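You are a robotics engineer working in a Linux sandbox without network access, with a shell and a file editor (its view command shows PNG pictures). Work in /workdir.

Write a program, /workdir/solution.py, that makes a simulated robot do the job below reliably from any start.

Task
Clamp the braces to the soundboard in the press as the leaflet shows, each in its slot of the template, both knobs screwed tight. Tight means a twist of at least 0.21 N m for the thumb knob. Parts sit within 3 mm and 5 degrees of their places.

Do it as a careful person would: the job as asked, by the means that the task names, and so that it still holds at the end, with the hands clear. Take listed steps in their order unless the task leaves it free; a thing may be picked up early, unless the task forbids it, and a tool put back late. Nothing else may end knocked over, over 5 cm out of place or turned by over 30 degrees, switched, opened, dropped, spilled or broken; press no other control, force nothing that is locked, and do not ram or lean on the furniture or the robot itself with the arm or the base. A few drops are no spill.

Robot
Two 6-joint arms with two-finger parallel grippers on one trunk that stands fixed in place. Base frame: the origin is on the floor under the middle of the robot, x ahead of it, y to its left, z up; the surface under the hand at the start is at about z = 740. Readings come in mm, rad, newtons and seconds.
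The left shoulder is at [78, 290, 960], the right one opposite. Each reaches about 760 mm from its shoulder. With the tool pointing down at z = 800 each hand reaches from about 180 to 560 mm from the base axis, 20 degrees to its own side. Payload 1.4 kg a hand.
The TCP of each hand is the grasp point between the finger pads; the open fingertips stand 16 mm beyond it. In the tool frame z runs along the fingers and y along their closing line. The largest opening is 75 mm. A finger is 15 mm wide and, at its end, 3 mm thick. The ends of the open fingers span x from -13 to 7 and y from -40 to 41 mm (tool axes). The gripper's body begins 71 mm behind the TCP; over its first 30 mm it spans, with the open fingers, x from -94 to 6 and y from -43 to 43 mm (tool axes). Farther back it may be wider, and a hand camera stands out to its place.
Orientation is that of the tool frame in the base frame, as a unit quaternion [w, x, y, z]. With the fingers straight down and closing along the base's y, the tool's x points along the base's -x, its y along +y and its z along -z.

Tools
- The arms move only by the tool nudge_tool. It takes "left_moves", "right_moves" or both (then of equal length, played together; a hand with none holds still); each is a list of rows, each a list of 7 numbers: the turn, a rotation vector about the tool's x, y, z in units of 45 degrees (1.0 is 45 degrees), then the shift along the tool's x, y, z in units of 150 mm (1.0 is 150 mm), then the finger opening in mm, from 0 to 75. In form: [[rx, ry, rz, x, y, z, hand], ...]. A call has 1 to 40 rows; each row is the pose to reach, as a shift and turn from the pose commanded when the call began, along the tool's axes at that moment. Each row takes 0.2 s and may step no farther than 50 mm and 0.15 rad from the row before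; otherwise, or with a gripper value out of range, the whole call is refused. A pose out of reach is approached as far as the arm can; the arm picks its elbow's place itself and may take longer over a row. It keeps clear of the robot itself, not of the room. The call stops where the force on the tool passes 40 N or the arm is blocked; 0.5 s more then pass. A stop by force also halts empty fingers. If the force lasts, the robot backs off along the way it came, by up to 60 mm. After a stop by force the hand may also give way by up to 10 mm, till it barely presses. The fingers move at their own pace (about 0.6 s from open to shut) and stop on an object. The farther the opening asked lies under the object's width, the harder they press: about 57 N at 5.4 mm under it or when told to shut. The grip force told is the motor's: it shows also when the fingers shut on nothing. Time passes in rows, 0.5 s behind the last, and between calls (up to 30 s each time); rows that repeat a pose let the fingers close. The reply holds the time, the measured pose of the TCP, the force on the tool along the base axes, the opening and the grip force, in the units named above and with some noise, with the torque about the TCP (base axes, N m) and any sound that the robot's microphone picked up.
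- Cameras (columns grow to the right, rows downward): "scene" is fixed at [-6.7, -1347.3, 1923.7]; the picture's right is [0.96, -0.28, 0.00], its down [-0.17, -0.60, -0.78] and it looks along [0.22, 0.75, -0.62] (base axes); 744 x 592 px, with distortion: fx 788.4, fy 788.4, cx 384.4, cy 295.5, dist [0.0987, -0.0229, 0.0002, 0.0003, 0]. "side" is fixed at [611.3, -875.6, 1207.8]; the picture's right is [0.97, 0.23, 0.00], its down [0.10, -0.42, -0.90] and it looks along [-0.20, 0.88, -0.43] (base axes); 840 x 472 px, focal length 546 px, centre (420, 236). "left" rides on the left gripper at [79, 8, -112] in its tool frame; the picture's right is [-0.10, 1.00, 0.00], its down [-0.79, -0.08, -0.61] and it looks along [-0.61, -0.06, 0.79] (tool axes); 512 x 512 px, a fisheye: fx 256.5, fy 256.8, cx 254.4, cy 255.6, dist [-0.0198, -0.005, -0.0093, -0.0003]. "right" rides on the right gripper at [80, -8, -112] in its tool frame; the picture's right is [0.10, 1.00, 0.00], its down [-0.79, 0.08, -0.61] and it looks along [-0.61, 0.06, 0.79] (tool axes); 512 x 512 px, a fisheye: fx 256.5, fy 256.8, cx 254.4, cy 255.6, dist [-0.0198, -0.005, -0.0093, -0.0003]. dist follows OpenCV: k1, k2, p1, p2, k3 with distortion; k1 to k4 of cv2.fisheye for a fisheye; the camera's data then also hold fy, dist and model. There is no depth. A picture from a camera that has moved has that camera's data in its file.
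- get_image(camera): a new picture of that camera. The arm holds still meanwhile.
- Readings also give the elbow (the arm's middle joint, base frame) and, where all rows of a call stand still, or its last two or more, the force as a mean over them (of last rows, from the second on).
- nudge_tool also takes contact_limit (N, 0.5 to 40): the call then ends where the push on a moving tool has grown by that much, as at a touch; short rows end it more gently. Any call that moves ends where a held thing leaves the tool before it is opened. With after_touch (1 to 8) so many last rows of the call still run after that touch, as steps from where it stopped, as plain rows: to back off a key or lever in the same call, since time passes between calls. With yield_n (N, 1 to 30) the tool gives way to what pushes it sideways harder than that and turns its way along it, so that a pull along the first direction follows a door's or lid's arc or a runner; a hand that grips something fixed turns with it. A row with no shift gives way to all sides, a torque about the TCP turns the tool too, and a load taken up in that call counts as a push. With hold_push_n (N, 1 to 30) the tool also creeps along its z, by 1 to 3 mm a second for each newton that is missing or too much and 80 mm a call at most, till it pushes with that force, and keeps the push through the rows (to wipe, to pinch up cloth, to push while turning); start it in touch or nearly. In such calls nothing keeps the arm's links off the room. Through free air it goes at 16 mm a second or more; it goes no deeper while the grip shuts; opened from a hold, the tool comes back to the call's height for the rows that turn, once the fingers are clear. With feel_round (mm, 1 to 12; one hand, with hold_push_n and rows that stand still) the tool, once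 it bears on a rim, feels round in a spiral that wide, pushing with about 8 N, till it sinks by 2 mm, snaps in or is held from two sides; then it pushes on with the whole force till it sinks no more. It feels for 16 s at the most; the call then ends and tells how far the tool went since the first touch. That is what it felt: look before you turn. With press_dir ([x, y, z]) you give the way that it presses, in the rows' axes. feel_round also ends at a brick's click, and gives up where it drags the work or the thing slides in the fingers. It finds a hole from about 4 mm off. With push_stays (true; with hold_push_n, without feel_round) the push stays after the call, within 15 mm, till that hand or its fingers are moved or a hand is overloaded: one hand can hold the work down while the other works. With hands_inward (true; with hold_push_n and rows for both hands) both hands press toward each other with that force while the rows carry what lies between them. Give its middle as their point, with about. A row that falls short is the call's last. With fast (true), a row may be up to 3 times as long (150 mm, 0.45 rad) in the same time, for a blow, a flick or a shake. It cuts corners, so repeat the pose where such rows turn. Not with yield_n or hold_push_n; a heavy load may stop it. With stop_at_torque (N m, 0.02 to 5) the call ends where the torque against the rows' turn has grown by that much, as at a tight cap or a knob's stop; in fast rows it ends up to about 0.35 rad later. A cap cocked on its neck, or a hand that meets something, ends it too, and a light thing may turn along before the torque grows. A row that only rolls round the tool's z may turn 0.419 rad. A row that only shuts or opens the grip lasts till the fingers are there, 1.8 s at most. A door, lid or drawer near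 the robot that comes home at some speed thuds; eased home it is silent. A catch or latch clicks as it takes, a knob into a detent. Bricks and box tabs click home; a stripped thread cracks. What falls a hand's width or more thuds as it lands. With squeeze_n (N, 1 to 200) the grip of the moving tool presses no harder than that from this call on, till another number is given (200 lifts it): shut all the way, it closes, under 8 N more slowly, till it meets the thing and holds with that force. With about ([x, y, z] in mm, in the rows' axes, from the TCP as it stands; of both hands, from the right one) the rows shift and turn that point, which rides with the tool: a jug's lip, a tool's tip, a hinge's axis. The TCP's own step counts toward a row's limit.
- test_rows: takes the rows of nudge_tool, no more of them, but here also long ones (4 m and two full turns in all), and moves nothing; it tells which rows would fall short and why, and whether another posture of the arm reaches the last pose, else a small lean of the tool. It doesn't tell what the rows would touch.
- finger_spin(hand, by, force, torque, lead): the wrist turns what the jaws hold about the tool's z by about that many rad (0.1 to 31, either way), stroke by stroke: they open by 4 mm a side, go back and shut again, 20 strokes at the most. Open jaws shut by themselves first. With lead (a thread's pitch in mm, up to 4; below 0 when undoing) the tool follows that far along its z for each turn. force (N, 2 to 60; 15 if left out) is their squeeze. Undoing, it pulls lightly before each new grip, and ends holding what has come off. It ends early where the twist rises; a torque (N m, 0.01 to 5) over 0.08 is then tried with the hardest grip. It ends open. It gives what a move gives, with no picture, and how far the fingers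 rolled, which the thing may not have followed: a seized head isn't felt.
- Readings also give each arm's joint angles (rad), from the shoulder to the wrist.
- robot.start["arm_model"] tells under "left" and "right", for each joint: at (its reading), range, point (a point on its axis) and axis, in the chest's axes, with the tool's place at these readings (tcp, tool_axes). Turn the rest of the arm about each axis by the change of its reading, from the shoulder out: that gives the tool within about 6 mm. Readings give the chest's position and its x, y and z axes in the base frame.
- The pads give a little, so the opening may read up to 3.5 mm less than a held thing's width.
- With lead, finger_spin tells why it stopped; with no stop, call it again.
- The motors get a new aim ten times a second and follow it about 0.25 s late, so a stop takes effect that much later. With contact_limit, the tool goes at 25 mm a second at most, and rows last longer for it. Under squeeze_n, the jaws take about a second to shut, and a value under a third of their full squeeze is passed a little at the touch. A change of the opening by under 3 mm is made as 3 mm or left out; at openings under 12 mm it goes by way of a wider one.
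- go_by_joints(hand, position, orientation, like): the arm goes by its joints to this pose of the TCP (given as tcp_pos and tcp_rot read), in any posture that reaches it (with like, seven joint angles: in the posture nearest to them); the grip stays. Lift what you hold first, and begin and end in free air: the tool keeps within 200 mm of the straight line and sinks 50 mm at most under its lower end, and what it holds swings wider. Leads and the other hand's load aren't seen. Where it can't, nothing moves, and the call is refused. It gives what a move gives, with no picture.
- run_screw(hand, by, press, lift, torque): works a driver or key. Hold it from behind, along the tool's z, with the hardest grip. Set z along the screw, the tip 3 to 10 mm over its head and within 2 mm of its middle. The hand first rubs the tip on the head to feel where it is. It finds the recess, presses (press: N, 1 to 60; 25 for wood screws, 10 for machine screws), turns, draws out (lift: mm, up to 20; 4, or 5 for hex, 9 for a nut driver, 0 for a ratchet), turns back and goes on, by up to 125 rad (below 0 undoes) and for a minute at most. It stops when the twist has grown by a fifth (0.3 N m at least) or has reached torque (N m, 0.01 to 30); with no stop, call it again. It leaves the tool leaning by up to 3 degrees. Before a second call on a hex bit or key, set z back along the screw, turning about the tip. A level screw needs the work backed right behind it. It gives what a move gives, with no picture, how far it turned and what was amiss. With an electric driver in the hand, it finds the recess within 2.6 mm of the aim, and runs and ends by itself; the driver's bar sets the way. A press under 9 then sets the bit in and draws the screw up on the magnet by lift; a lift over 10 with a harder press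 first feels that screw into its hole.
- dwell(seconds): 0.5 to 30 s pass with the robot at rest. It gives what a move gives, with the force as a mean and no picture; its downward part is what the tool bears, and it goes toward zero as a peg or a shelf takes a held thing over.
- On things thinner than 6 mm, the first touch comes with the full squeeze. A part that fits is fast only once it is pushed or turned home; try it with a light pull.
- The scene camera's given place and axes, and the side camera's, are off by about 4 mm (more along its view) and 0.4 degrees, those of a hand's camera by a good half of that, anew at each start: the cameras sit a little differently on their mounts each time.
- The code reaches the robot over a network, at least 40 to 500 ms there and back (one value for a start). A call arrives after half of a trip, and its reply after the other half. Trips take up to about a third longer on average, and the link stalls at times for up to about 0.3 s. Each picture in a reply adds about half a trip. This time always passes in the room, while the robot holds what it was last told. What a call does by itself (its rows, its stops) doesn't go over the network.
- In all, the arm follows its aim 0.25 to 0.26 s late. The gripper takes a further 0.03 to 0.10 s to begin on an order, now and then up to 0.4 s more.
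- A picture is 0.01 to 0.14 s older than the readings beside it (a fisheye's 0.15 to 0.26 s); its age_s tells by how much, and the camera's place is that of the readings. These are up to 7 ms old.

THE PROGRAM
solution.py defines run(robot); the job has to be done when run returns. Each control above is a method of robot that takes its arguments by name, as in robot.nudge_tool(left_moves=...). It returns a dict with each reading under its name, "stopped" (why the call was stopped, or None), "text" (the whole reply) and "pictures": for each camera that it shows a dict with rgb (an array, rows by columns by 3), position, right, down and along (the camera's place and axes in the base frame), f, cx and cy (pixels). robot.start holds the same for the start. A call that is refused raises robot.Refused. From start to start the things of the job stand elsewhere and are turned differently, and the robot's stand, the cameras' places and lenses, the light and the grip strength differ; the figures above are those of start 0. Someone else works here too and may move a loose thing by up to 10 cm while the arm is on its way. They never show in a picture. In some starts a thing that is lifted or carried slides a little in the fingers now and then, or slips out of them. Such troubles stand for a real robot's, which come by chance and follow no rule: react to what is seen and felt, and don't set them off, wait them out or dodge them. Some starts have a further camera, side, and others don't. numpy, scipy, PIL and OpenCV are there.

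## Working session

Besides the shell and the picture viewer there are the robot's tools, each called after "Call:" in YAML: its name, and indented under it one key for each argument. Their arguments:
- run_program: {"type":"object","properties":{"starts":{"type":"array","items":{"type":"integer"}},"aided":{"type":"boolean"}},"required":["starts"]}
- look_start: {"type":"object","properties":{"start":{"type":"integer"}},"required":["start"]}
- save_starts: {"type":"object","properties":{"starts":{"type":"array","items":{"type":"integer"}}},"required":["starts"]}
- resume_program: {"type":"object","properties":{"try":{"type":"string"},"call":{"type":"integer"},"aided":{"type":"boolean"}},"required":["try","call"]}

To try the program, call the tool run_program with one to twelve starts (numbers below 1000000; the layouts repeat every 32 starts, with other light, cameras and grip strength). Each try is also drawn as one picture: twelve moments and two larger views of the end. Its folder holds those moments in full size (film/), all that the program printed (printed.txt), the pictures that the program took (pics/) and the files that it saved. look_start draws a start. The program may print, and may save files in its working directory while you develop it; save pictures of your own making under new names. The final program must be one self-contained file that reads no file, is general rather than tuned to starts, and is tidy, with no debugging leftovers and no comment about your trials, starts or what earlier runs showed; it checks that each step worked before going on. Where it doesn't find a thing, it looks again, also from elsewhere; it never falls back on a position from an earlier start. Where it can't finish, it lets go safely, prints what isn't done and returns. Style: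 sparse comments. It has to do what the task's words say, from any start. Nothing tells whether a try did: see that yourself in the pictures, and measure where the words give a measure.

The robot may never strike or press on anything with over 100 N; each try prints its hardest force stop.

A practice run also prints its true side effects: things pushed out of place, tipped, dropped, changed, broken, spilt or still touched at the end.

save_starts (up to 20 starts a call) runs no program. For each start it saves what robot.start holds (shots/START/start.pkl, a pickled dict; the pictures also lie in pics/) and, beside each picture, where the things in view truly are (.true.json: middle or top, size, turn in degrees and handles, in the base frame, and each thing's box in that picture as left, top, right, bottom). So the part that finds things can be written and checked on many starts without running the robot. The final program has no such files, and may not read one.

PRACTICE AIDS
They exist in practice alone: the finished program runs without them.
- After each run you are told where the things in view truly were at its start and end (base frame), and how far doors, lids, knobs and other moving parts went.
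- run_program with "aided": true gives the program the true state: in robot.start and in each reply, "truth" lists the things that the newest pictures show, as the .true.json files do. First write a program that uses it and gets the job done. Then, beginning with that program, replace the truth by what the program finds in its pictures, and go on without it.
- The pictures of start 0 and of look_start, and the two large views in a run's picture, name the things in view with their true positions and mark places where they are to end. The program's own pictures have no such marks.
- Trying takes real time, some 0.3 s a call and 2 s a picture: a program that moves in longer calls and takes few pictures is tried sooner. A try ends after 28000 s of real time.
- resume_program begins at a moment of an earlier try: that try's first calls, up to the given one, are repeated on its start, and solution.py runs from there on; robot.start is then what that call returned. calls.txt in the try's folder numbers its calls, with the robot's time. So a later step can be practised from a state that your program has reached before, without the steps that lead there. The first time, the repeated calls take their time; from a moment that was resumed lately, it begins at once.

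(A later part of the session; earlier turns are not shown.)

```bash
cd /workdir; cat src/i_job.py
```

```text
# The job

HALF_TURN = flat(yaw=np.pi)
MEETING = shift(400, 0, TABLE + 120)  # where one hand passes a brace to the other
PLACES = [(x, y) for y in (-490, -250, -10, 230, 480) for x in (310, 490, 670)]
CUES = {BOARD: wooden, TEMPLATE: orange, CAUL: wooden}


class Job(Hands):

    def __init__(self, robot):
        super().__init__(robot)
        self.plates, self.before, self.work = {}, {}, None

    def survey(self):
        x, y = self.press.X[:2, 3]
        for hand, shape in (('right', TEMPLATE), ('left', BOARD)):
            if shape not in self.plates:
                places = [(x + ahead, y + SIDE[hand] * aside) for aside in (280, 420) for ahead in (-70, -200, 50)]
                pic, fit = self.find(self.arm(hand), shape, TABLE + 24, CUES[shape], places)
                self.learn(pic, fit, TABLE + 24)
                self.plates[shape] = Thing(shape, levelled(fit.X, TABLE + 24))
                self.rests[shape] = Thing(REST, levelled(fit.X, TABLE))
                self.things += [self.plates[shape], self.rests[shape]]
        pic, fit = self.find(self.nearer((x, y)), CAUL, TABLE, wooden, [(x - 185, y), (x - 185, y + 80), (x - 185, y - 80)])
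        self.plates[CAUL] = Thing(CAUL, levelled(fit.X, TABLE))
        self.things.append(self.plates[CAUL])

    def look_over(self):
        """Scans the whole table, and keeps the pictures to tell later where a dropped brace has got to."""
        self.before = {place: self.glance(place) for place in PLACES}
        for pic in self.before.values():
            self.scan(pic)
        self.find_holder()

    def look_for(self, name):
        for turn, place in itertools.product((0, 45, -45), PLACES[::-1 if name == KNOB.name else 1]):
            if not self.loose(name):
                self.scan(self.glance(place, turn=turn))
        if not self.loose(name):
            raise Trouble(f'no {name} is to be seen')

    def inspect(self, thing):
        """Takes a close look at a small part; gives it as it is now seen."""
        self.work = thing
        self.forget(thing)
        for turn in (0, 40):
            near = [t for t in self.scan(self.glance(thing.X[:3, 3], 200, turn)) if t.shape.name == thing.shape.name]
            if near:
                return min(near, key=lambda t: apart(t.X, thing.X))
        raise Trouble(f'the {thing.shape.name} is not where it was')

    def choose(self, name, targets):
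        """The loose part of this name that is handiest for the targets."""
        def cost(thing):
            move = best_move(self.models, UPRIGHT.get(name, KNOB).grasps, thing.X, targets, self.boxes([thing]), 20, 1.0)
            return (move.cost if move else 20) + 5 * (thing.trust < .58) + 30 * (thing.shape in LYING.values())

        astray = [t for t in self.loose(name) if self.on_press(t.X)]
        if astray:
            return astray[0]
        self.look_for(name)
        return self.inspect(min(self.loose(name), key=cost))

    def fetch(self, thing, targets, rise, models=None):
        """Takes a thing by a grasp that suits one of the targets, putting it down on the way where that helps."""
        self.work, models = thing, models or self.models
        for stops in range(4):
            boxes = self.boxes([thing])
            move = direct = best_move(models, thing.shape.grasps, thing.X, targets, boxes, rise, 1.0)
            if not direct or direct.cost > 3 + 2 * stops:
                spots = [X for X in self.spots(thing) if np.abs(apply(X, HOLES) - apply(thing.X, HOLES)).max() > 15]
                detour = spots and best_detour(models, thing.shape, thing.X, spots, targets, boxes, rise)
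                if detour and (not direct or detour.cost + 1 + 2 * stops < direct.cost):
                    move = detour
            if not move:
                break
            arm = self.arm(move.hand)
            if not self.on_press(thing.X):
                thing.origin = thing.X
            self.take(arm, thing, move.grasp)
            if move is direct:
                return arm, move.to
            self.put(arm, move.to)
        raise Trouble(f'the {thing.shape.name} cannot be reached')

    def lay_plate(self, shape, z):
        thing = self.work = self.plates[shape]
        places = [shift(z=z)] + [shift(z=z) @ HALF_TURN] * (shape is CAUL)
        place = min(places, key=lambda T: abs(yaw_of(inv(self.press.X @ T) @ thing.X)))
        holes = apply(inv(self.press.X @ place) @ thing.X, HOLES) - HOLES
        arm = self.arms[self.busy]
        if np.abs(holes[:, :2]).max() > 8 or holes[:, 2].max() + z > STUD_TOP - 3:
            arm, X = self.fetch(thing, [self.press.X @ T for T in places], STUD_TOP + 8 - z)
            place = inv(self.press.X) @ X
            self.slide_down(arm, place, self.onto_studs(arm, place))
        for _ in range(3):
            if self.proud(arm, thing, self.press, place, (0, SHANK_TOP - z)) < 4.3:
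                return self.settled(thing, self.press.X @ place)
            move = best_move(self.models, shape.grasps, thing.X, [self.press.X @ place], self.boxes([thing]), 10, 1.0)
            if not move:
                break
            arm = self.arm(move.hand)
            self.take(arm, thing, move.grasp, 0)
            self.slide_down(arm, place, self.over(arm, self.press))
        raise Trouble(f'the {shape.name} hangs on the studs')

    def lay_caul(self):
        """Lays the caul; where that would stretch the arms too far, the press is drawn a little nearer first."""
        def handy(press):
            strains = efforts(self.models, CAUL.grasps, [press @ shift(z=CAUL_LEVEL)], 35)
            return (strains + [g.cost for g in CAUL.grasps]).min() < 3.3

        while not handy(self.press.X) and apart(self.press.X, self.press.origin) < 30 and not self.on_press(self.plates[CAUL].X):
            hand = self.nearer(self.press.X[:3, 3]).hand
            self.draw_press(next((d for d in range(20, 60, 5) if handy(drawn(self.press.X, hand, d - 8))), 60))
        self.lay_plate(CAUL, CAUL_LEVEL)

    def settled(self, thing, X):
        thing.X, self.work = X, None
        self.stack.append(thing)

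    def foot_of(self, thing):
        """Looks at a lying brace from the side, bringing it nearer if need be; tells to which side its foot is."""
        views = [Grasp((0, 0), 77, way * 90 * DEG, tilt, 0, 0, (45 - tilt) / 5) for way in (1, -1) for tilt in (45, 40, 35)]
        for _ in range(3):
            move = best_move(self.models, views, thing.X, [thing.X], self.boxes(), 0)
            if move:
                arm = self.arm(move.hand)
                arm.opening = 75.0
                self.travel(arm, arm.model.solve(thing.X @ move.grasp.G))
                return foot_side(*self.sight(arm, thing), thing.shape)
            spots = [X for X in self.spots(thing) if takeable(self.models, views[::3], X, PLINTH)[1].min(initial=9) < 1]
            self.put(*self.fetch(thing, spots, 20))
        raise Trouble(f'the foot of the {thing.shape.name} is not to be seen')

    def stand_up(self, thing):
        """Stands a lying brace on its foot: one hand offers it by an end, and the other takes it at right angles."""
        self.work = thing
        foot, giver = self.foot_of(thing), self.nearer(thing.X[:3, 3])
        taker, side = next(arm for arm in self.arms.values() if arm is not giver), SIDE[giver.hand]
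        turn, (length, width, height) = flat(yaw=np.pi * (foot != side)), SIZES[thing.shape.name]
        X = self.fetch(thing, [MEETING @ pose(rx(-side * 45 * DEG)) @ turn], 20, [giver.model])[1]
        self.travel(giver, giver.model.solve(X @ inv(thing.X)))
        self.feel(giver, giver.look(), spread(.2, .4))
        upright = Thing(UPRIGHT[thing.shape.name], giver.tool() @ thing.X @ turn @ pose(rx(side * 90 * DEG), (0, side * height / 2, width / 2)))
        grasp = Grasp((length / 2 - 54, 0), 6, 0, 10, width, 24)
        try:
            self.travel(taker, taker.model.solve(upright.X @ shift(z=80) @ grasp.G))
            if not self.seize(taker, upright, grasp):
                raise Trouble(f'the fingers missed the {thing.shape.name}')
        finally:
            done, self.busy = (giver, taker.hand) if taker.held else (taker, giver.hand)
            done.held = None
            done.grip(45)
            done.follow(done.line(done.tool() @ shift(z=-60)), .3)
            self.park(done)
        self.work, upright.origin = upright, thing.origin
        self.feel(taker, taker.look(), spread(1, 1.5))
        self.put(taker, self.spot_for(taker))
        return self.inspect(upright)

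    def rake(self, thing):
        """Sweeps a far brace nearer with the caul; gives it as it is then seen."""
        arm, caul = self.nearer(thing.X[:3, 3]), self.plates[CAUL]
        fixed, heading = np.vstack([self.boxes([caul, *self.loose()]), self.leaflet()]), bearing(arm.hand, thing.X[:3, 3])
        grasp, poses, end = best_stroke(arm.model, caul, thing, self.boxes([caul, thing]), fixed, self.press.X[1, 3])
        drawn_in = arm.model.solve(flat(*SHOULDER[arm.hand], heading) @ pose(pointing(0, grasp.tilt * DEG), (350, 0, -100)))
        self.work = caul
        self.take(arm, caul, grasp)
        self.travel(arm, drawn_in)
        self.travel(arm, arm.model.solve(shift(z=25) @ poses[0] @ inv(caul.X)))
        for leg in (poses[:1], poses[1:]):
            arm.follow([arm.model.solve(shift(z=-2) @ X @ inv(caul.X)) for X in leg], .25, False)
        thing.X = end
        arm.rise(40)
        self.travel(arm, drawn_in)
        self.put(arm, caul.origin)
        return self.inspect(thing)

    def set_brace(self, name, slot):
        template = self.plates[TEMPLATE]
        targets = [template.X @ slot, template.X @ slot @ HALF_TURN]
        thing = self.choose(name, targets)
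        for _ in range(3):
            if not takeable(self.models, thing.shape.grasps + thing.shape.rough, thing.X, self.boxes([thing]))[0]:
                thing = self.rake(thing)
        while thing.shape is not UPRIGHT[name]:
            thing = self.stand_up(thing)
        arm, X = self.fetch(thing, targets, 20)
        place = inv(template.X) @ X
        self.insert(arm, template, place, TEMPLATE.top)
        self.let_go(arm, X, 8)
        if self.proud(arm, thing, template, place) > 2.2:
            raise Trouble(f'the {name} is not down in its slot')
        self.settled(thing, X)

    def right_knob(self, thing):
        """Turns a knob that has fallen over towards standing on its hub, as far as the wrist can at one go."""
        tilt = thing.shape.tilt
        if tilt == 180:
            thing.X = flat(*thing.X[:3, 3], bearing(self.busy, thing.X[:3, 3]) + np.pi)
        turned = knob_resting(max(0, tilt - TURN_UP)) @ inv(knob_resting(tilt))
        self.put(*self.fetch(thing, [X @ turned for X in self.spots(thing)], 20))
        return self.inspect(thing)

    def start_knob(self, x):
        targets = [self.press.X @ flat(x, 0, THREAD_TOP, yaw) for yaw in np.arange(0, 360, 15) * DEG]
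        self.scan(self.glance(self.plates[CAUL].origin[:3, 3]))  # the caul may have hidden one
        thing = self.choose(KNOB.name, targets)
        for _ in range(6):
            if thing.shape in TIPPED:
                thing = self.right_knob(thing)
        arm, X = self.fetch(thing, targets, 20)
        place = inv(self.press.X) @ X
        self.insert(arm, self.press, place, STUD_TOP - THREAD_TOP)
        self.let_go(arm, X, 10)
        if self.proud(arm, thing, self.press, place) > 6:
            raise Trouble('the knob is not on its stud')
        thing.turns, thing.idle, thing.tight = 0, [.08], False
        self.settled(thing, X)

    def tighten(self, x):
        """Screws the knob on this stud down, stroke by stroke, till the twist tells that it is tight."""
        place = shift(x, 0, CAUL_TOP)
        knob = min(self.stack, key=lambda t: apart(t.X, self.press.X @ place))
        seat = (self.press.X @ place)[:3, 3]
        hand, grasp, start, end = best_sweep(self.models, seat, self.boxes([knob, self.press]))
        arm = self.arm(hand)
        arm.opening = grasp.opening
        self.travel(arm, arm.model.solve(shift(z=30) @ flat(*seat, start) @ grasp.G))
        seat = (self.base_in(arm.look(), self.press) @ place)[:3, 3]
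        ready = flat(*seat, start) @ grasp.G
        arm.settle(shift(z=26) @ ready, 2, (.4, .4, .5, 1, 1, .3), 2)
        arm.follow(arm.line(ready), .3)
        squeeze = 22
        while True:
            arm.settle(ready, 1.5, tries=2)
            arm.grip(0, squeeze_n=squeeze)
            if not 25 < arm.width < 35:
                raise Trouble('the fingers missed the knob')
            knob.turns += (start - end) / (2 * np.pi)
            step = 4 * DEG if knob.tight else 15 * DEG if knob.turns > 5.1 else start - end
            most = self.turn_knob(arm, seat, grasp, start, end, step, knob.idle)
            knob.tight = most > .17
            if most >= TIGHT:
                break
            if knob.turns > 14:
                raise Trouble('the knob does not get tight')
            squeeze = min(squeeze + 6 * knob.tight, 50)
        arm.rise(30)
        if self.proud(arm, knob, self.press, place) > 3.5:
            raise Trouble('the knob is tight before it is down')

    def strays(self, lost):
        """Poses of the things that have newly come to lie on the table and may be the lost brace, the likeliest first."""
        name, found = lost.shape.name, []
        size, known = SIZES[name][0], [t for t in self.things if t.shape in SMALL and t not in self.loose(name)]
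        fixtures = np.vstack([t.boxes() for t in known] + [rest.boxes()[:2] for rest in self.rests.values()])
        for place, before in self.before.items():
            pic = self.uncovered(self.glance(place), known, 3)
            for patch in arrivals(pic, before):
                X, length, width = self.resting(pic, patch)
                far, ends = np.linalg.norm(pic.T[:3, 3] - X[:3, 3]), apply(X, np.outer([1, -1], [.4 * length, 0, 0]))
                core = 2 * cv2.distanceTransform(patch, cv2.DIST_L2, 3).max() * far / pic.f[0]
                colour = stuff(pic)[name][patch > 0].mean()
                fringe = any(all(clearance(end[None], box[None], 0) < 10 for end in ends) for box in fixtures)
                alike = .45 * size < length < size + 25 and width < 36 and core > 12 and colour > .25
                if alike and far < 450 and X[0, 3] > 205 and not fringe:
                    found.append((abs(length - size - 4) + far / 10 + apart(X, lost.X) / 12 - 25 * colour, X))
        return [X for _, X in sorted(found, key=lambda f: f[0])]

    def clear_stray(self, lost):
        """Takes a brace that lies anyhow, on or against something, to the free mat."""
        name = lost.shape.name
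        for X in self.strays(lost)[:2]:
            thing, doubles = Thing(LYING.get(name, UPRIGHT[name]), X), [t for t in self.loose(name) if apart(t.X, X) < 20]
            spots = sorted(self.spots(thing), key=lambda spot: apart(spot, X))[:1200]
            move = best_move(self.models, stray_grasps(SIZES[name][0]), X, spots, self.boxes(doubles))
            if move:
                arm = self.arm(move.hand)
                arm.opening = move.grasp.opening
                self.travel(arm, arm.model.solve(shift(z=45) @ X @ move.grasp.A))
                if self.seize(arm, thing, move.grasp):
                    self.forget(*doubles)
                    arm.rise(55, .3)
                    return self.put(arm, shift(z=move.grasp.proud) @ move.to)

    def find_plate(self, thing):
        """Looks for a plate around the place where it was last, and on the studs."""
        point, shape, loose = thing.X[:3, 3], thing.shape, spread(np.array([8, 8, 5]), np.array([10, 10, 15]))
        known = [thing.X] + [self.press.X @ shift(z=z) for z in (8, SHANK_TOP, STUD_TOP)]
        known += [levelled(thing.X, z) @ shift(0, y) for z in (TABLE + 5, TABLE + 30, TABLE + 55) for y in (-25, 0, 25)]
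        for step in ((0, 0), (-70, 0), (0, 90), (0, -90), (70, 0)):
            pic = self.view(self.nearer(point), np.r_[point[:2] + step, TABLE + 24], 340, 10)
            starts = known + [X for z in (0, 25, 50) for X in guesses(pic, shape, TABLE + z, pale if shape is BOARD else CUES[shape], 3)]
            fit = max((fit_at(pic, shape.edges, X, loose) for X in starts), key=lambda f: f.good * f.share)
            if fit.share > .55 and fit.good > len(shape.edges.P) / 8:
                thing.X = fit.X
                return self.things.append(thing)
        raise Trouble(f'the {shape.name} is not to be seen')

    def knobs_on_press(self, pic):
        """Fits of the loose knobs that a picture shows on the caul or beside it on the press."""
        pic, masks, fits = self.uncovered(pic, [t for t in self.stack if t.shape is KNOB], 3), stuff(pic), []
        masks['knob'] &= masks['hub'] | (pic.img[..., 0] < .9 * table_green(pic)[1])
        masks['mat'] = 1 - masks['knob']
        for patch in patches(pic, masks['knob']):
            X, length, width = moments(pic, cv2.findNonZero(patch), self.press.X[2, 3] + CAUL_TOP + 9)
            if self.on_press(X) and 15 < width and length < 55:
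                z = self.press.X[2, 3] + CAUL_TOP * (clearance(X[None, :3, 3] - 12 * UP, self.plates[CAUL].boxes()) < 2)
                fits += [fit_patch(pic, masks, shape, patch, z) for shape in (KNOB, *TIPPED)]
        return [fit for fit in fits if fit.merit > .55]

    def find_on_press(self):
        for point in apply(self.press.X, .7 * HOLES + UP * CAUL_TOP):
            fits = self.knobs_on_press(self.oversee(self.nearer(point), self.press, point, 250, 10, 0, ()))
            if fits:
                best = max(fits, key=lambda f: f.merit)
                return self.things.append(Thing(best.shape, best.X))

    def find_again(self, thing, trial):
        if thing.shape is KNOB and thing in self.things and self.on_press(thing.X) and trial % 2:
            return
        self.forget(thing)
        if thing.shape not in SMALL:
            return self.find_plate(thing)
        name, count = thing.shape.name, len(self.loose(thing.shape.name))
        self.scan(self.glance(thing.X[:3, 3]))
        if trial > 1 or len(self.loose(name)) <= count:
            self.clear_stray(thing) if name in SIZES else self.find_on_press()

    def spot_for(self, arm):
        """A handy place on the mat for the small part that this arm holds."""
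        thing, spots = arm.held, self.spots(arm.held)
        costs = efforts([arm.model], [thing.grasp], [*spots, thing.origin])[0, :-1, 0] + [apart(X, arm.tool()) / 300 for X in spots]
        free = (spots[k] for k in np.argsort(costs) if np.isfinite(costs[k]) and hand_clear(spots[k] @ thing.grasp.G, thing.grasp.opening, self.boxes()))
        return next(free, thing.origin)

    def free_hand(self):
        """Lifts the hand clear and puts down what it still holds."""
        arm = self.arms[self.busy]
        if arm.held and not arm.holds():
            arm.held.X, arm.held = arm.tool() @ arm.held.X, None
        if not arm.held:
            arm.grip(max(arm.opening, arm.width + 8))
        if arm.tool()[2, 3] < TABLE + 130:
            arm.rise(55)
        arm.anchor()
        if arm.held:
            self.put(arm, self.spot_for(arm) if arm.held.shape in SMALL else arm.held.origin)

    def recover(self, trial):
        self.free_hand()
        if self.stack:
            with contextlib.suppress(Trouble):
                self.track_press(self.arms[self.busy])
        if self.work:
            self.find_again(self.work, trial)

    def steps(self):
        yield 'finding the press', self.find_press, ()
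        yield 'finding the plates', self.survey, ()
        yield 'the soundboard', self.lay_plate, (BOARD, 0)
        yield 'the template', self.lay_plate, (TEMPLATE, BOARD.top)
        yield 'finding the small parts', self.look_over, ()
        for name, slots in SLOTS.items():
            for k, slot in enumerate(slots, 1):
                yield f'{name} {k}', self.set_brace, (name, slot)
        yield 'the caul', self.lay_caul, ()
        for words, x in (('left', STUD), ('right', -STUD)):
            yield f'putting on the {words} knob', self.start_knob, (x,)
        for words, x in (('tightening the left', STUD), ('tightening the right', -STUD), ('rechecking the left', STUD)):
            yield f'{words} knob', self.tighten, (x,)

    def attempt(self, step, args=()):
        for trial in range(10):
            try:
                if trial:
                    self.recover(trial)
                step(*args)
                return True
            except Exception as trouble:  # whatever went wrong, the hand has to be freed
                print('Trouble:', trouble)
        return False

    def withdraw(self):
        self.free_hand()
        self.park(self.arms[self.busy])


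def run(robot):
    job = Job(robot)
    steps = list(job.steps())
    while steps and job.attempt(*steps[0][1:]):
        steps.pop(0)
    job.attempt(job.withdraw)
    print('Not done: ' + ', '.join(words for words, _, _ in steps) if steps else 'The braces are clamped and both knobs are tight.')
```

```bash
cd /workdir; cat src/c_shapes.py src/e_find.py
```

```text
# The gripper

MOUNT = {'left': twist([-0.4965, -0.5479, 1.6022, 79.5, 7.6, -112.1]), 'right': twist([-0.5336, -0.4842, 1.4160, 79.7, -7.8, -112.2])}
FINGER = np.array([[16, -3, 2.6], [6, -12, 4.5], [-12, -29, 8], [-36, -52, 18], [-45, -92, 22], [-71, -92, 25]])  # z, back edge, thickness


def box_points(low, high, step):
    axes = [np.linspace(a, b, max(2, round((b - a) / step) + 1)) for a, b in zip(low, high)]
    P = np.stack(np.meshgrid(*axes), -1).reshape(-1, 3)
    return P[(np.isclose(P, low) | np.isclose(P, high)).any(1)]


def finger_lumps(width):
    lumps = []
    for side in (1, -1):
        for a, b in zip(FINGER, FINGER[1:]):
            levels = np.linspace(a, b, 4)
            lumps.append(np.array([(x, side * (width / 2 + y), z) for z, back, thick in levels
                                   for x in np.linspace(back, 7, 4) for y in (0, thick)]))
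    return lumps


BODY = [box_points((-94, -44, -101), (7, 44, -66), 15), box_points((-75, -30, -190), (-13, 30, -101), 30)]
CAMERA = np.vstack([apply(mount, box_points((-10, -10, -22), (10, 10, 0), 11)) for mount in MOUNT.values()])


def finger_edges(width):
    edges = []
    for side in (1, -1):
        def at(x, y, z):
            return x, side * (width / 2 + y), z
        for a, b, n, out in ((at(6.7, 3.5, 11.5), at(6.7, 7.1, -9), 10, (0, side, 0)), (at(6.7, 11.7, -21.5), at(6.7, 23, -48.5), 10, (0, side, 0)),
                             (at(6.7, .6, 15.2), at(6.7, 1.4, 15.2), 3, UP), (at(-18, 0, -1), at(-38, 1.55, -21.6), 8, (0, -side, 0))):
            edges.append(stroke(a, b, n, (.6, 0, -.8), out, (-.3, -.6, -.1)))
    return sum(edges[1:], edges[0])


def white_balance(pic, hand):
    """Channel gains that take out a hand camera's colour cast, going by the grey of the gripper's body."""
    body = pic.img[cv2.erode(pic.shadow(BODY[:1], inv(MOUNT[hand])), np.ones((25, 25))) & pic.free > 0]
    grey = body[body.max(1) < 1.6 * np.median(body.max(1))].mean(0)
    return np.array([1.05, 1.0, .92]) * grey[1] / grey


def pointing(heading, tilt=0.0, lean=0.0):
    """Tool axes: fingers down with the camera behind, tipped ahead by tilt and to the left by lean."""
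    return rz(heading) @ ry(-tilt) @ rx(lean) @ DOWN


# The things

def eared(a, b, r, tip, half, ear_r):
    """Outline of a plate with round corners and an ear at each end."""
    arc = circle(1, n=24)[:7]
    quarter = np.vstack([[tip - ear_r, half - ear_r] + ear_r * arc, [a, half], [a - r, b - r] + r * arc])
    upper = np.vstack([quarter, quarter[::-1] * [-1, 1]])
    return np.vstack([upper, -upper])


def guitar():
    radii = np.array([118.1, 118.8, 119.3, 118.7, 113.9, 102.7, 84.8, 67.5, 59.6, 55.9, 55.0, 56.1, 59.6, 66.2, 75.1, 86.4, 97.7,
                      107.5, 115.4, 120.7, 122.7, 122.2, 120.5, 119.2, 118.6])
    radii = np.r_[radii, radii[-2::-1]]
    spline = CubicSpline(np.linspace(0, 240, len(radii)), radii, bc_type='periodic')
    return spline(np.arange(240))[:, None] * circle(1, n=240)


def tabbed(body, tip, half):
    upper = body[body[:, 1] > half + 1.5]
    upper = np.vstack([[tip, half], [upper[0, 0], half], upper, [upper[-1, 0], half], [-tip, half]])
    return np.vstack([upper, upper[::-1] * [1, -1]])


def slices(outline, z0, z1, step=12.0):
    """A plate cut into convex lumps."""
    p = np.vstack([resample(outline, 2.0)[0], outline])
    cuts = np.linspace(p[:, 0].min(), p[:, 0].max(), 2 + int(np.ptp(p[:, 0]) / step))
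    strips = [p[(p[:, 0] >= a - 1) & (p[:, 0] <= b + 1)] for a, b in zip(cuts, cuts[1:])]
    return [np.vstack([lifted(s, z0), lifted(s, z1)]) for s in strips]


class Shape:
    """Edges to fit, lumps that hide what is behind, and boxes (x, y, half length, half width, top) to keep clear of."""

    def __init__(self, name, edges, lumps, boxes, outline, top, holes=(), weight=.1, squeeze=30):
        self.name, self.edges, self.lumps, self.boxes = name, edges, lumps, np.array(boxes, float)
        self.outline, self.top, self.holes, self.weight, self.squeeze = outline, top, holes, weight, squeeze
        self.grasps, self.rough, self.turns, self.tilt = [], [], (0,), 0
        self.points = np.vstack([box_points((x - a, y - b, 0), (x + a, y + b, z), 18) for x, y, a, b, z in boxes])
        self.ends = np.outer([1, -1], [np.clip(outline[:, 0].max(), 20, STUD) if name != 'caul' else STUD, 0, 0])


STUD, STUD_TOP, THREAD_TOP, SHANK_TOP, CAUL_LEVEL, CAUL_TOP = 131.0, 45.0, 35.5, 23.7, 18.0, 28.0
TIGHT = .33  # N m beyond the wrist's friction, well over the .21 that is asked
FOOT = (1.0, 1.5)  # inset and height of the chamfer round a brace's foot
WOOD, PALE = (1, -1, 0), (.7, -.3, 0)
SOUND_HOLE = circle(23, 46)
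HOLES = np.array([(STUD, 0, 0), (-STUD, 0, 0)])
STUD_HOLES = [circle(4.4, STUD), circle(4.4, -STUD)]
CAUL_HANDLE = rounded((170.6, 22.1, 24.3), UP * 21.75, 4, (1, -.5, -.5))
KNOB_LUMPS = [np.vstack([lifted(circle(r, n=20), z) for z in ends]) for r, ends in ((15, (5.9, 16.5)), (8.9, (0, 5.9)))]  # head and hub
SLOTS = {'cross brace': [flat(88, 0, 0, 90 * DEG), flat(10, 0, 0, 90 * DEG)],
         'fan brace': [flat(-45, -34, 0, 7 * DEG), flat(-45, 0), flat(-45, 34, 0, -7 * DEG)],
         'tail block': [flat(-100, 0, 0, 90 * DEG)]}
SIZES = {'cross brace': (88, 9, 16), 'fan brace': (68, 7, 16), 'tail block': (40, 16, 16)}


def press_shape():
    outline = rect(328, 184)
    edges = ring(rect(327.8, 183.4), -1.25, WOOD, Edges.OUTLINE, 4) + ring(rect(327, 182.7), -21.5, WOOD, Edges.OUTLINE, 4, -1.0)
    edges += ring(circle(23.2, 46), 0, (-.4, -.2, 0)) + ring(guitar(), 0, (.4, .3, 0), Edges.LINE)
    boxes = [(0, 0, 164, 92, 0)] + [(s * x, 0, a, b, top) for s in (1, -1) for x, a, b, top in ((STUD, 4, 4, STUD_TOP), (154, 7, 21, 18))]
    return Shape('press', edges, slices(outline, -21, 0, 40), boxes, outline, 0, [SOUND_HOLE])


def board_shape():
    outline = tabbed(guitar(), 144, 14.1)
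    edges = prism(outline, 0, 2, PALE) + ring(circle(22.9, 46.2)[::-1], 2, (.4, .2, 0), step=2.5)
    for hole in STUD_HOLES:
        edges += ring(hole[::-1], 2, (.5, 0, 0), step=1.5)
    return Shape('soundboard', edges, slices(outline, 0, 2), [(0, 0, 120, 85, 2), (0, 0, 144, 14, 2)], outline, 2, [SOUND_HOLE], .5, 25)


def template_shape():
    outline, bright = eared(112, 60, 12.3, 144, 15, 5), (1, -.7, -.2)
    holes = [SOUND_HOLE] + [rect(SIZES[name][0] + 1.4, SIZES[name][1] + 1.4, *S[:2, 3], yaw_of(S)) for name in SLOTS for S in SLOTS[name]]
    edges = ring(outline, 7, bright)
    for hole in holes + STUD_HOLES:
        edges += ring(hole[::-1], 7, bright, step=2.5)
    return Shape('template', edges, slices(outline, 0, 7), [(0, 0, 112, 60, 7), (0, 0, 144, 15, 7)], outline, 7, holes, 1.8, 55)


def caul_shape():
    handle, haze = rect(170.5, 22), (.8, -.5, .6)
    edges = prism(eared(117.2, 50, 12.4, 160.4, 17, 5), 0, 9.8, haze) + CAUL_HANDLE
    for hole in STUD_HOLES:
        edges += ring(hole[::-1], 9.8, haze, step=1.5)
    boxes = [(0, 0, 117, 50, 10), (0, 0, 160, 17, 10), (0, 0, 86, 11, 34)]
    return Shape('caul', edges, slices(handle, 10, 34, 30), boxes, handle, 30, weight=3.0, squeeze=55)


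def block_shape(name, a, b, h):
    outline, hue = rect(a, b), (1, -.55, -.1)
    edges = block(a, b, h - .2, FOOT, hue) if h >= b else block(a, b - .8, h - .2, (.1, .3), hue)
    shape = Shape(name, edges, [np.vstack([lifted(outline, 0), lifted(outline, h)])], [(0, 0, a / 2, b / 2, h)], outline, h, squeeze=40)
    if a < 3 * b:  # a stubby patch tells little of its direction
        shape.turns = (0, 9, -9, 18, -18)
    return shape


def knob_shape():
    outline = circle(15.7, n=12)
    edges = moulded(circle(14.95), [(0, 5.9), (0, 15.3), (1.5, 17)], (.4, -1, .3), 1.5) + ring(circle(4.1)[::-1], 17, (.3, .3, .3), step=1.0)
    return Shape('knob', edges, [np.vstack([lifted(outline, 0), lifted(outline, 17)])], [(0, 0, 14, 14, 17)], outline, 17)


def knob_resting(tilt):
    """The pose of a knob that is tipped by so many degrees and touches the ground, with its head over the origin."""
    K = pose(ry(tilt * DEG)) @ shift(z=-11.5)
    return shift(z=-apply(K, np.vstack(KNOB_LUMPS))[:, 2].min()) @ K


def tipped_shape(tilt):
    K, edges = knob_resting(tilt), KNOB.edges + flanks(15.2, 7, 15)
    if tilt > 45:
        edges += ring(circle(8.9), 0, ANY, step=1.5, up=-1.0) + flanks(8.9, 1, 5)
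    lumps = [apply(K, points) for points in KNOB_LUMPS]
    top = np.vstack(lumps)[:, 2].max()
    shape = Shape('knob', edges.moved(K), lumps, [(0, 0, 14, 14, top)], KNOB.outline, top)
    shape.tilt, shape.turns = tilt, range(0, 360 if tilt < 180 else 1, 20)
    return shape


def rest_shape():
    outline = rect(164, 80, -15)
    return Shape('rest', None, slices(outline, 0, 24, 60), [(59, 0, 8, 40, 24), (-89, 0, 8, 40, 24), (-15, 0, 70, 15, 10)], outline, 24)


PRESS, BOARD, TEMPLATE, CAUL, KNOB, REST = press_shape(), board_shape(), template_shape(), caul_shape(), knob_shape(), rest_shape()
HOLDER = Shape('holder', None, [], [(0, 0, 144, 35, 6)], rect(300, 80), 6)
UPRIGHT = {name: block_shape(name, a, b, h) for name, (a, b, h) in SIZES.items()}
LYING = {name: block_shape(name, a, h, b) for name, (a, b, h) in SIZES.items() if b < h}
LANDMARKS = {PRESS: PRESS.edges, TEMPLATE: TEMPLATE.edges, CAUL: CAUL_HANDLE}
TIPPED = [tipped_shape(tilt) for tilt in (40, 90, 180)]
SMALL = [KNOB, *TIPPED, *UPRIGHT.values(), *LYING.values()]


# Finding things

def table_green(pic):
    img = pic.img[pic.free > 0]
    green = img[(img[:, 1] > 1.12 * img[:, 0]) & (img[:, 1] > 1.05 * img[:, 2])]
    return np.median(green, 0) if len(green) > 300 else np.array([55.0, 85.0, 60.0])


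def ramp(value, middle, half):
    return np.clip((value - middle) / half, -1, 1)


def orange(img, green):
    return ramp((img[..., 0] - img[..., 1]) / (img[..., 0] + img[..., 1] + 30), .24, .06)


def wooden(img, green):
    return np.minimum(ramp((img[..., 0] - img[..., 1]) / green[1], .12, .12), -orange(img, green))


def pale(img, green):
    red, level, blue = np.log((img + 4) / (green + 4)).transpose(2, 0, 1)
    return np.minimum(ramp(level - 2 * (red - blue), -.78, .15), ramp(red - level, .28, .06))


def stencil(shape, yaw, cell):
    """Weights that like the shape's colour within its outline and dislike it around and in its holes."""
    half = int((np.linalg.norm(shape.outline, axis=1).max() + 16) / cell)

    def filled(polys):
        mask = np.zeros((2 * half + 1,) * 2, np.uint8)
        cv2.fillPoly(mask, [np.round((p @ rz(yaw)[:2, :2].T / cell + half) * 8).astype(np.int32) for p in polys], 1, shift=3)
        return mask

    body, holes = filled([shape.outline]), filled(shape.holes)
    around = cv2.dilate(body, np.ones((7, 7), np.uint8)) - body
    return sum(k * m.astype(np.float32) / max(1, m.sum()) for k, m in ((.5, body - holes), (-.35, around), (-.15, holes)))


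def guesses(pic, shape, z, cue, count=4):
    """The most likely level poses of a large thing that stands at height z."""
    cell = 4.0
    xs, ys = np.arange(100, 900, cell), np.arange(-760, 760, cell)
    img, seen = pic.ortho(shift(z=z + shape.top), xs, ys)
    votes = (cue(img, table_green(pic)) * seen).astype(np.float32)
    found = []
    for yaw in np.arange(0, 360, 6) * DEG:
        _, score, _, (i, j) = cv2.minMaxLoc(cv2.filter2D(votes, -1, stencil(shape, yaw, cell), borderType=cv2.BORDER_CONSTANT))
        found.append((score, flat(xs[i], ys[j], z, yaw)))
    best = []
    for score, X in sorted(found, key=lambda f: -f[0]):
        if score > .3 and all(apart(X, B) > 25 or abs(yaw_of(inv(B) @ X)) > 20 * DEG for B in best):
            best.append(X)
    return best[:count]


def fit_at(pic, edges, X, doubt):
    """Fits edges near the pose X in the room; the fit's X is the pose as this arm's model sees it."""
    fit = Fit(pic, edges, inv(pic.T) @ X, doubt + carried(pic.cov, inv(X)))
    fit.X = pic.T @ fit.C
    return fit


def on_table(move, turn, height=.3):
    return spread(np.array([.1, .1, turn]), np.array([move, move, height]))


def levelled(X, z):
    return flat(X[0, 3], X[1, 3], z, yaw_of(X))


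def search(pic, shape, z, cue):
    fits = [fit_at(pic, shape.edges, X, on_table(5, 3)) for X in guesses(pic, shape, z, cue)]
    fits = [f for f in fits if f.share > .55 and f.good > .25 * len(shape.edges.P) / 2]
    return max(fits, key=lambda f: f.good * f.share, default=None)


# Redness and blueness of the things, as logarithms against the mat's colour.
PALETTE = {'mat': [(0, 0), (.06, -.08)], 'knob': [(.24, .17)], 'holder': [(.45, .12), (.56, .04)], 'template': [(1.15, -.9)],
           'cross brace': [(.38, -.12), (.46, -.27)], 'fan brace': [(.62, -.23), (.69, -.38), (.78, -.6)],
           'tail block': [(.8, -.05), (.92, -.18), (1.02, -.35)]}


def table_top(pic, mat):
    """The pixels within the outline of the mat; the floor beyond has the colour of wood."""
    mask, pixels = np.zeros_like(mat), np.argwhere(cv2.erode(mat, np.ones((5, 5))))[:, ::-1]
    if len(pixels) > 100:
        hull = cv2.convexHull(np.clip(pic.on_plane(pixels, TABLE)[:, :2], -1200, 1200).astype(np.float32))[:, 0]
        cv2.fillPoly(mask, [np.round(pic.project(lifted(resample(hull, 4)[0], TABLE))).astype(np.int32)], 1)
    return mask


def stuff(pic):
    """For each name in the palette, and for a knob's brass hub, the pixels on the table that have its colour."""
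    img = np.log((cv2.GaussianBlur(pic.img, (0, 0), .9) + 4) / (table_green(pic) + 4)).astype(np.float32)
    red, blue = img[..., 0] - img[..., 1], img[..., 2] - img[..., 1]
    gaps = np.array([np.min([(red - r) ** 2 + (blue - b) ** 2 for r, b in hues], 0) for hues in PALETTE.values()])
    nearest = gaps.argmin(0)
    table = table_top(pic, (nearest == 0) & pic.free)
    masks = {name: (nearest == k) & table for k, name in enumerate(PALETTE)}
    masks['hub'] = cv2.morphologyEx((np.abs(red - .46) < .2) & (blue < -.47) & table, cv2.MORPH_OPEN, np.ones((2, 2)))
    masks['knob'] = masks['knob'] & (img[..., 1] < 0) | cv2.dilate(masks['hub'], np.ones((7, 7))) & ~masks['mat']
    return masks


def moments(pic, pixels, z):
    """Level pose, length and width of a patch that is taken to lie at height z."""
    P = pic.on_plane(pixels, z)[:, :2]
    spreads, axes = np.linalg.eigh(np.cov(P.T))
    return flat(*P.mean(0), z, np.arctan2(axes[1, 1], axes[0, 1])), *np.sqrt(12 * np.abs(spreads[::-1]))


def patches(pic, mask):
    mask = cv2.morphologyEx(cv2.morphologyEx(mask, cv2.MORPH_OPEN, np.ones((3, 3))), cv2.MORPH_CLOSE, np.ones((5, 5)))
    count, labels, stats, _ = cv2.connectedComponentsWithStats(mask & pic.free, connectivity=4)
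    return [(labels == k).astype(np.uint8) for k in range(1, count) if 50 < stats[k, 4] < 20000]


def hub_mismatch(pic, brass, C):
    """The number of pixels on a knob at C that are brass where its hub does not show, or the other way round."""
    head, hub = (pic.shadow([points], C) for points in KNOB_LUMPS)
    shown = hub if inv(C)[2, 3] < 5.9 else hub & ~head
    solid = cv2.morphologyEx(brass, cv2.MORPH_CLOSE, np.ones((13, 13)))
    return cv2.erode((shown ^ solid) & (head | hub), np.ones((2, 2))).sum()


def judged(pic, masks, shape, fit):
    """Gives a fit its merit: how well the shape's colour fills its silhouette and ends there, and how its top's edges agree."""
    body = pic.shadow(shape.lumps, fit.C)
    inner, rim, outer = (op(body, np.ones((k, k))) & pic.free for op, k in ((cv2.erode, 3), (cv2.dilate, 5), (cv2.dilate, 11)))
    fit.shape, fit.merit, around = shape, 0.0, outer - rim
    if fit.good >= 15 and inner.sum() > 20:
        filled, spilt = ((masks[shape.name] & part).sum() / inner.sum() for part in (inner, around))
        if shape.name == KNOB.name:
            filled -= 2 * hub_mismatch(pic, masks['hub'], fit.C @ knob_resting(shape.tilt)) / inner.sum() + .12 * (shape in TIPPED)
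        top = fit.hits[(shape.edges.P[fit.seen, 2] > shape.top - 1) | (shape in TIPPED)]
        fit.merit = (.55 * filled + .35 * top.sum() / max(1, len(top)) + .1 * fit.share - 1.5 * spilt) * (.35 + .65 * (body & pic.free).sum() / body.sum())
        ground = masks['mat'] if shape.name == KNOB.name else masks['mat'] | masks['holder']
        fit.merit *= min(1, .3 + (ground & around).sum() / max(1, around.sum()))
    return fit


def fit_patch(pic, masks, shape, patch, ground=TABLE):
    """Fits a small part, on the ground or in the holder, to a patch of its colour."""
    around = cv2.dilate(patch, np.ones((9, 9)))
    in_holder = shape.name in SIZES and (around & masks['holder']).sum() > 1.5 * (around & masks['mat']).sum()
    z, doubt = (ground + 4, 1.2) if in_holder else (ground, .4)
    goal = moments(pic, cv2.findNonZero(patch), z + shape.top / 2)[0]
    X = levelled(goal, z)
    for _ in range(3):
        body = pic.shadow(shape.lumps, inv(pic.T) @ X) & pic.free
        if body.sum() > 20:
            now = moments(pic, cv2.findNonZero(body), z + shape.top / 2)[0]
            turn = (yaw_of(goal) - yaw_of(now) + np.pi / 2) % np.pi - np.pi / 2
            X = shift(*goal[:3, 3] - now[:3, 3]) @ X @ flat(yaw=turn * (shape.name in SIZES))
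    doubt = on_table(1.5, 8 if shape in TIPPED else 2, doubt)
    fits = (judged(pic, masks, shape, fit_at(pic, shape.edges, X @ flat(yaw=turn * DEG), doubt)) for turn in shape.turns)
    return max(fits, key=lambda f: f.merit + .3 * f.share)


def foot_side(pic, fit, shape):
    """Whether a lying brace, seen from its side, has its foot towards +y or -y: the chamfer there makes a second crease."""
    eye, ys, misfits = inv(fit.C)[:3, 3], np.arange(-11, 12.5, .25), {}
    near, run = np.sign(eye[1]), (abs(eye[1]) - 8) / (eye[2] - shape.top)
    profile = pic.ortho(fit.X @ shift(z=shape.top), np.arange(-24, 25.), near * ys)[0].mean(1)
    for foot, steps in ((near, [-7.7, 8.3 - FOOT[1], 8.1 + FOOT[0] * run]), (-near, [-7.5, 8.1])):
        bands = [np.c_[np.ones(len(ys)), np.tanh((ys[:, None] - steps - offset) / blur)] for offset in np.arange(-2, 2, .1) for blur in (.7, .9, 1.1, 1.3)]
        misfits[foot] = len(steps) * min(np.linalg.lstsq(B, profile, rcond=None)[1].sum() for B in bands)
    return min(misfits, key=misfits.get)


def find_small(pic, masks):
    fits = []
    for name in [KNOB.name, *SIZES]:
        for patch in patches(pic, masks[name]):
            X, length, width = moments(pic, cv2.findNonZero(patch), TABLE + 10)
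            if X[0, 3] > 170 and np.linalg.norm(pic.T[:3, 3] - X[:3, 3]) < 480 and width < 55:
                fits += [fit_patch(pic, masks, s, patch) for s in SMALL if s.name == name and .45 < length / np.ptp(s.outline[:, 0]) < 1.9]
    kept = []
    for fit in sorted(fits, key=lambda f: -f.merit):
        if fit.merit > .55 and all(apart(fit.X, k.X) > 14 for k in kept):
            kept.append(fit)
    return kept


def arrivals(pic, before):
    """The patches where something lies that an earlier picture from the same place did not show."""
    def tones(img):
        red, green, blue = cv2.split(np.log(cv2.GaussianBlur(img, (0, 0), .9) + 12))
        return cv2.merge([red - green, blue - green, .35 * green])

    grid = np.indices(pic.free.shape)[::-1].transpose(1, 2, 0)
    uv = before.project(pic.on_plane(grid, TABLE + 20)).reshape(grid.shape)
    now, then, near, masks = tones(pic.img), tones(before.sample(uv)), np.ones((3, 3)), stuff(pic)
    then += np.median((now - then)[pic.free > 0], 0)
    differs = np.linalg.norm(now - np.clip(now, cv2.erode(then, near), cv2.dilate(then, near)), axis=2) > .07
    return patches(pic, differs & before.sample(uv, before.free, cv2.INTER_NEAREST) & ~(masks['mat'] | masks['holder']))
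```

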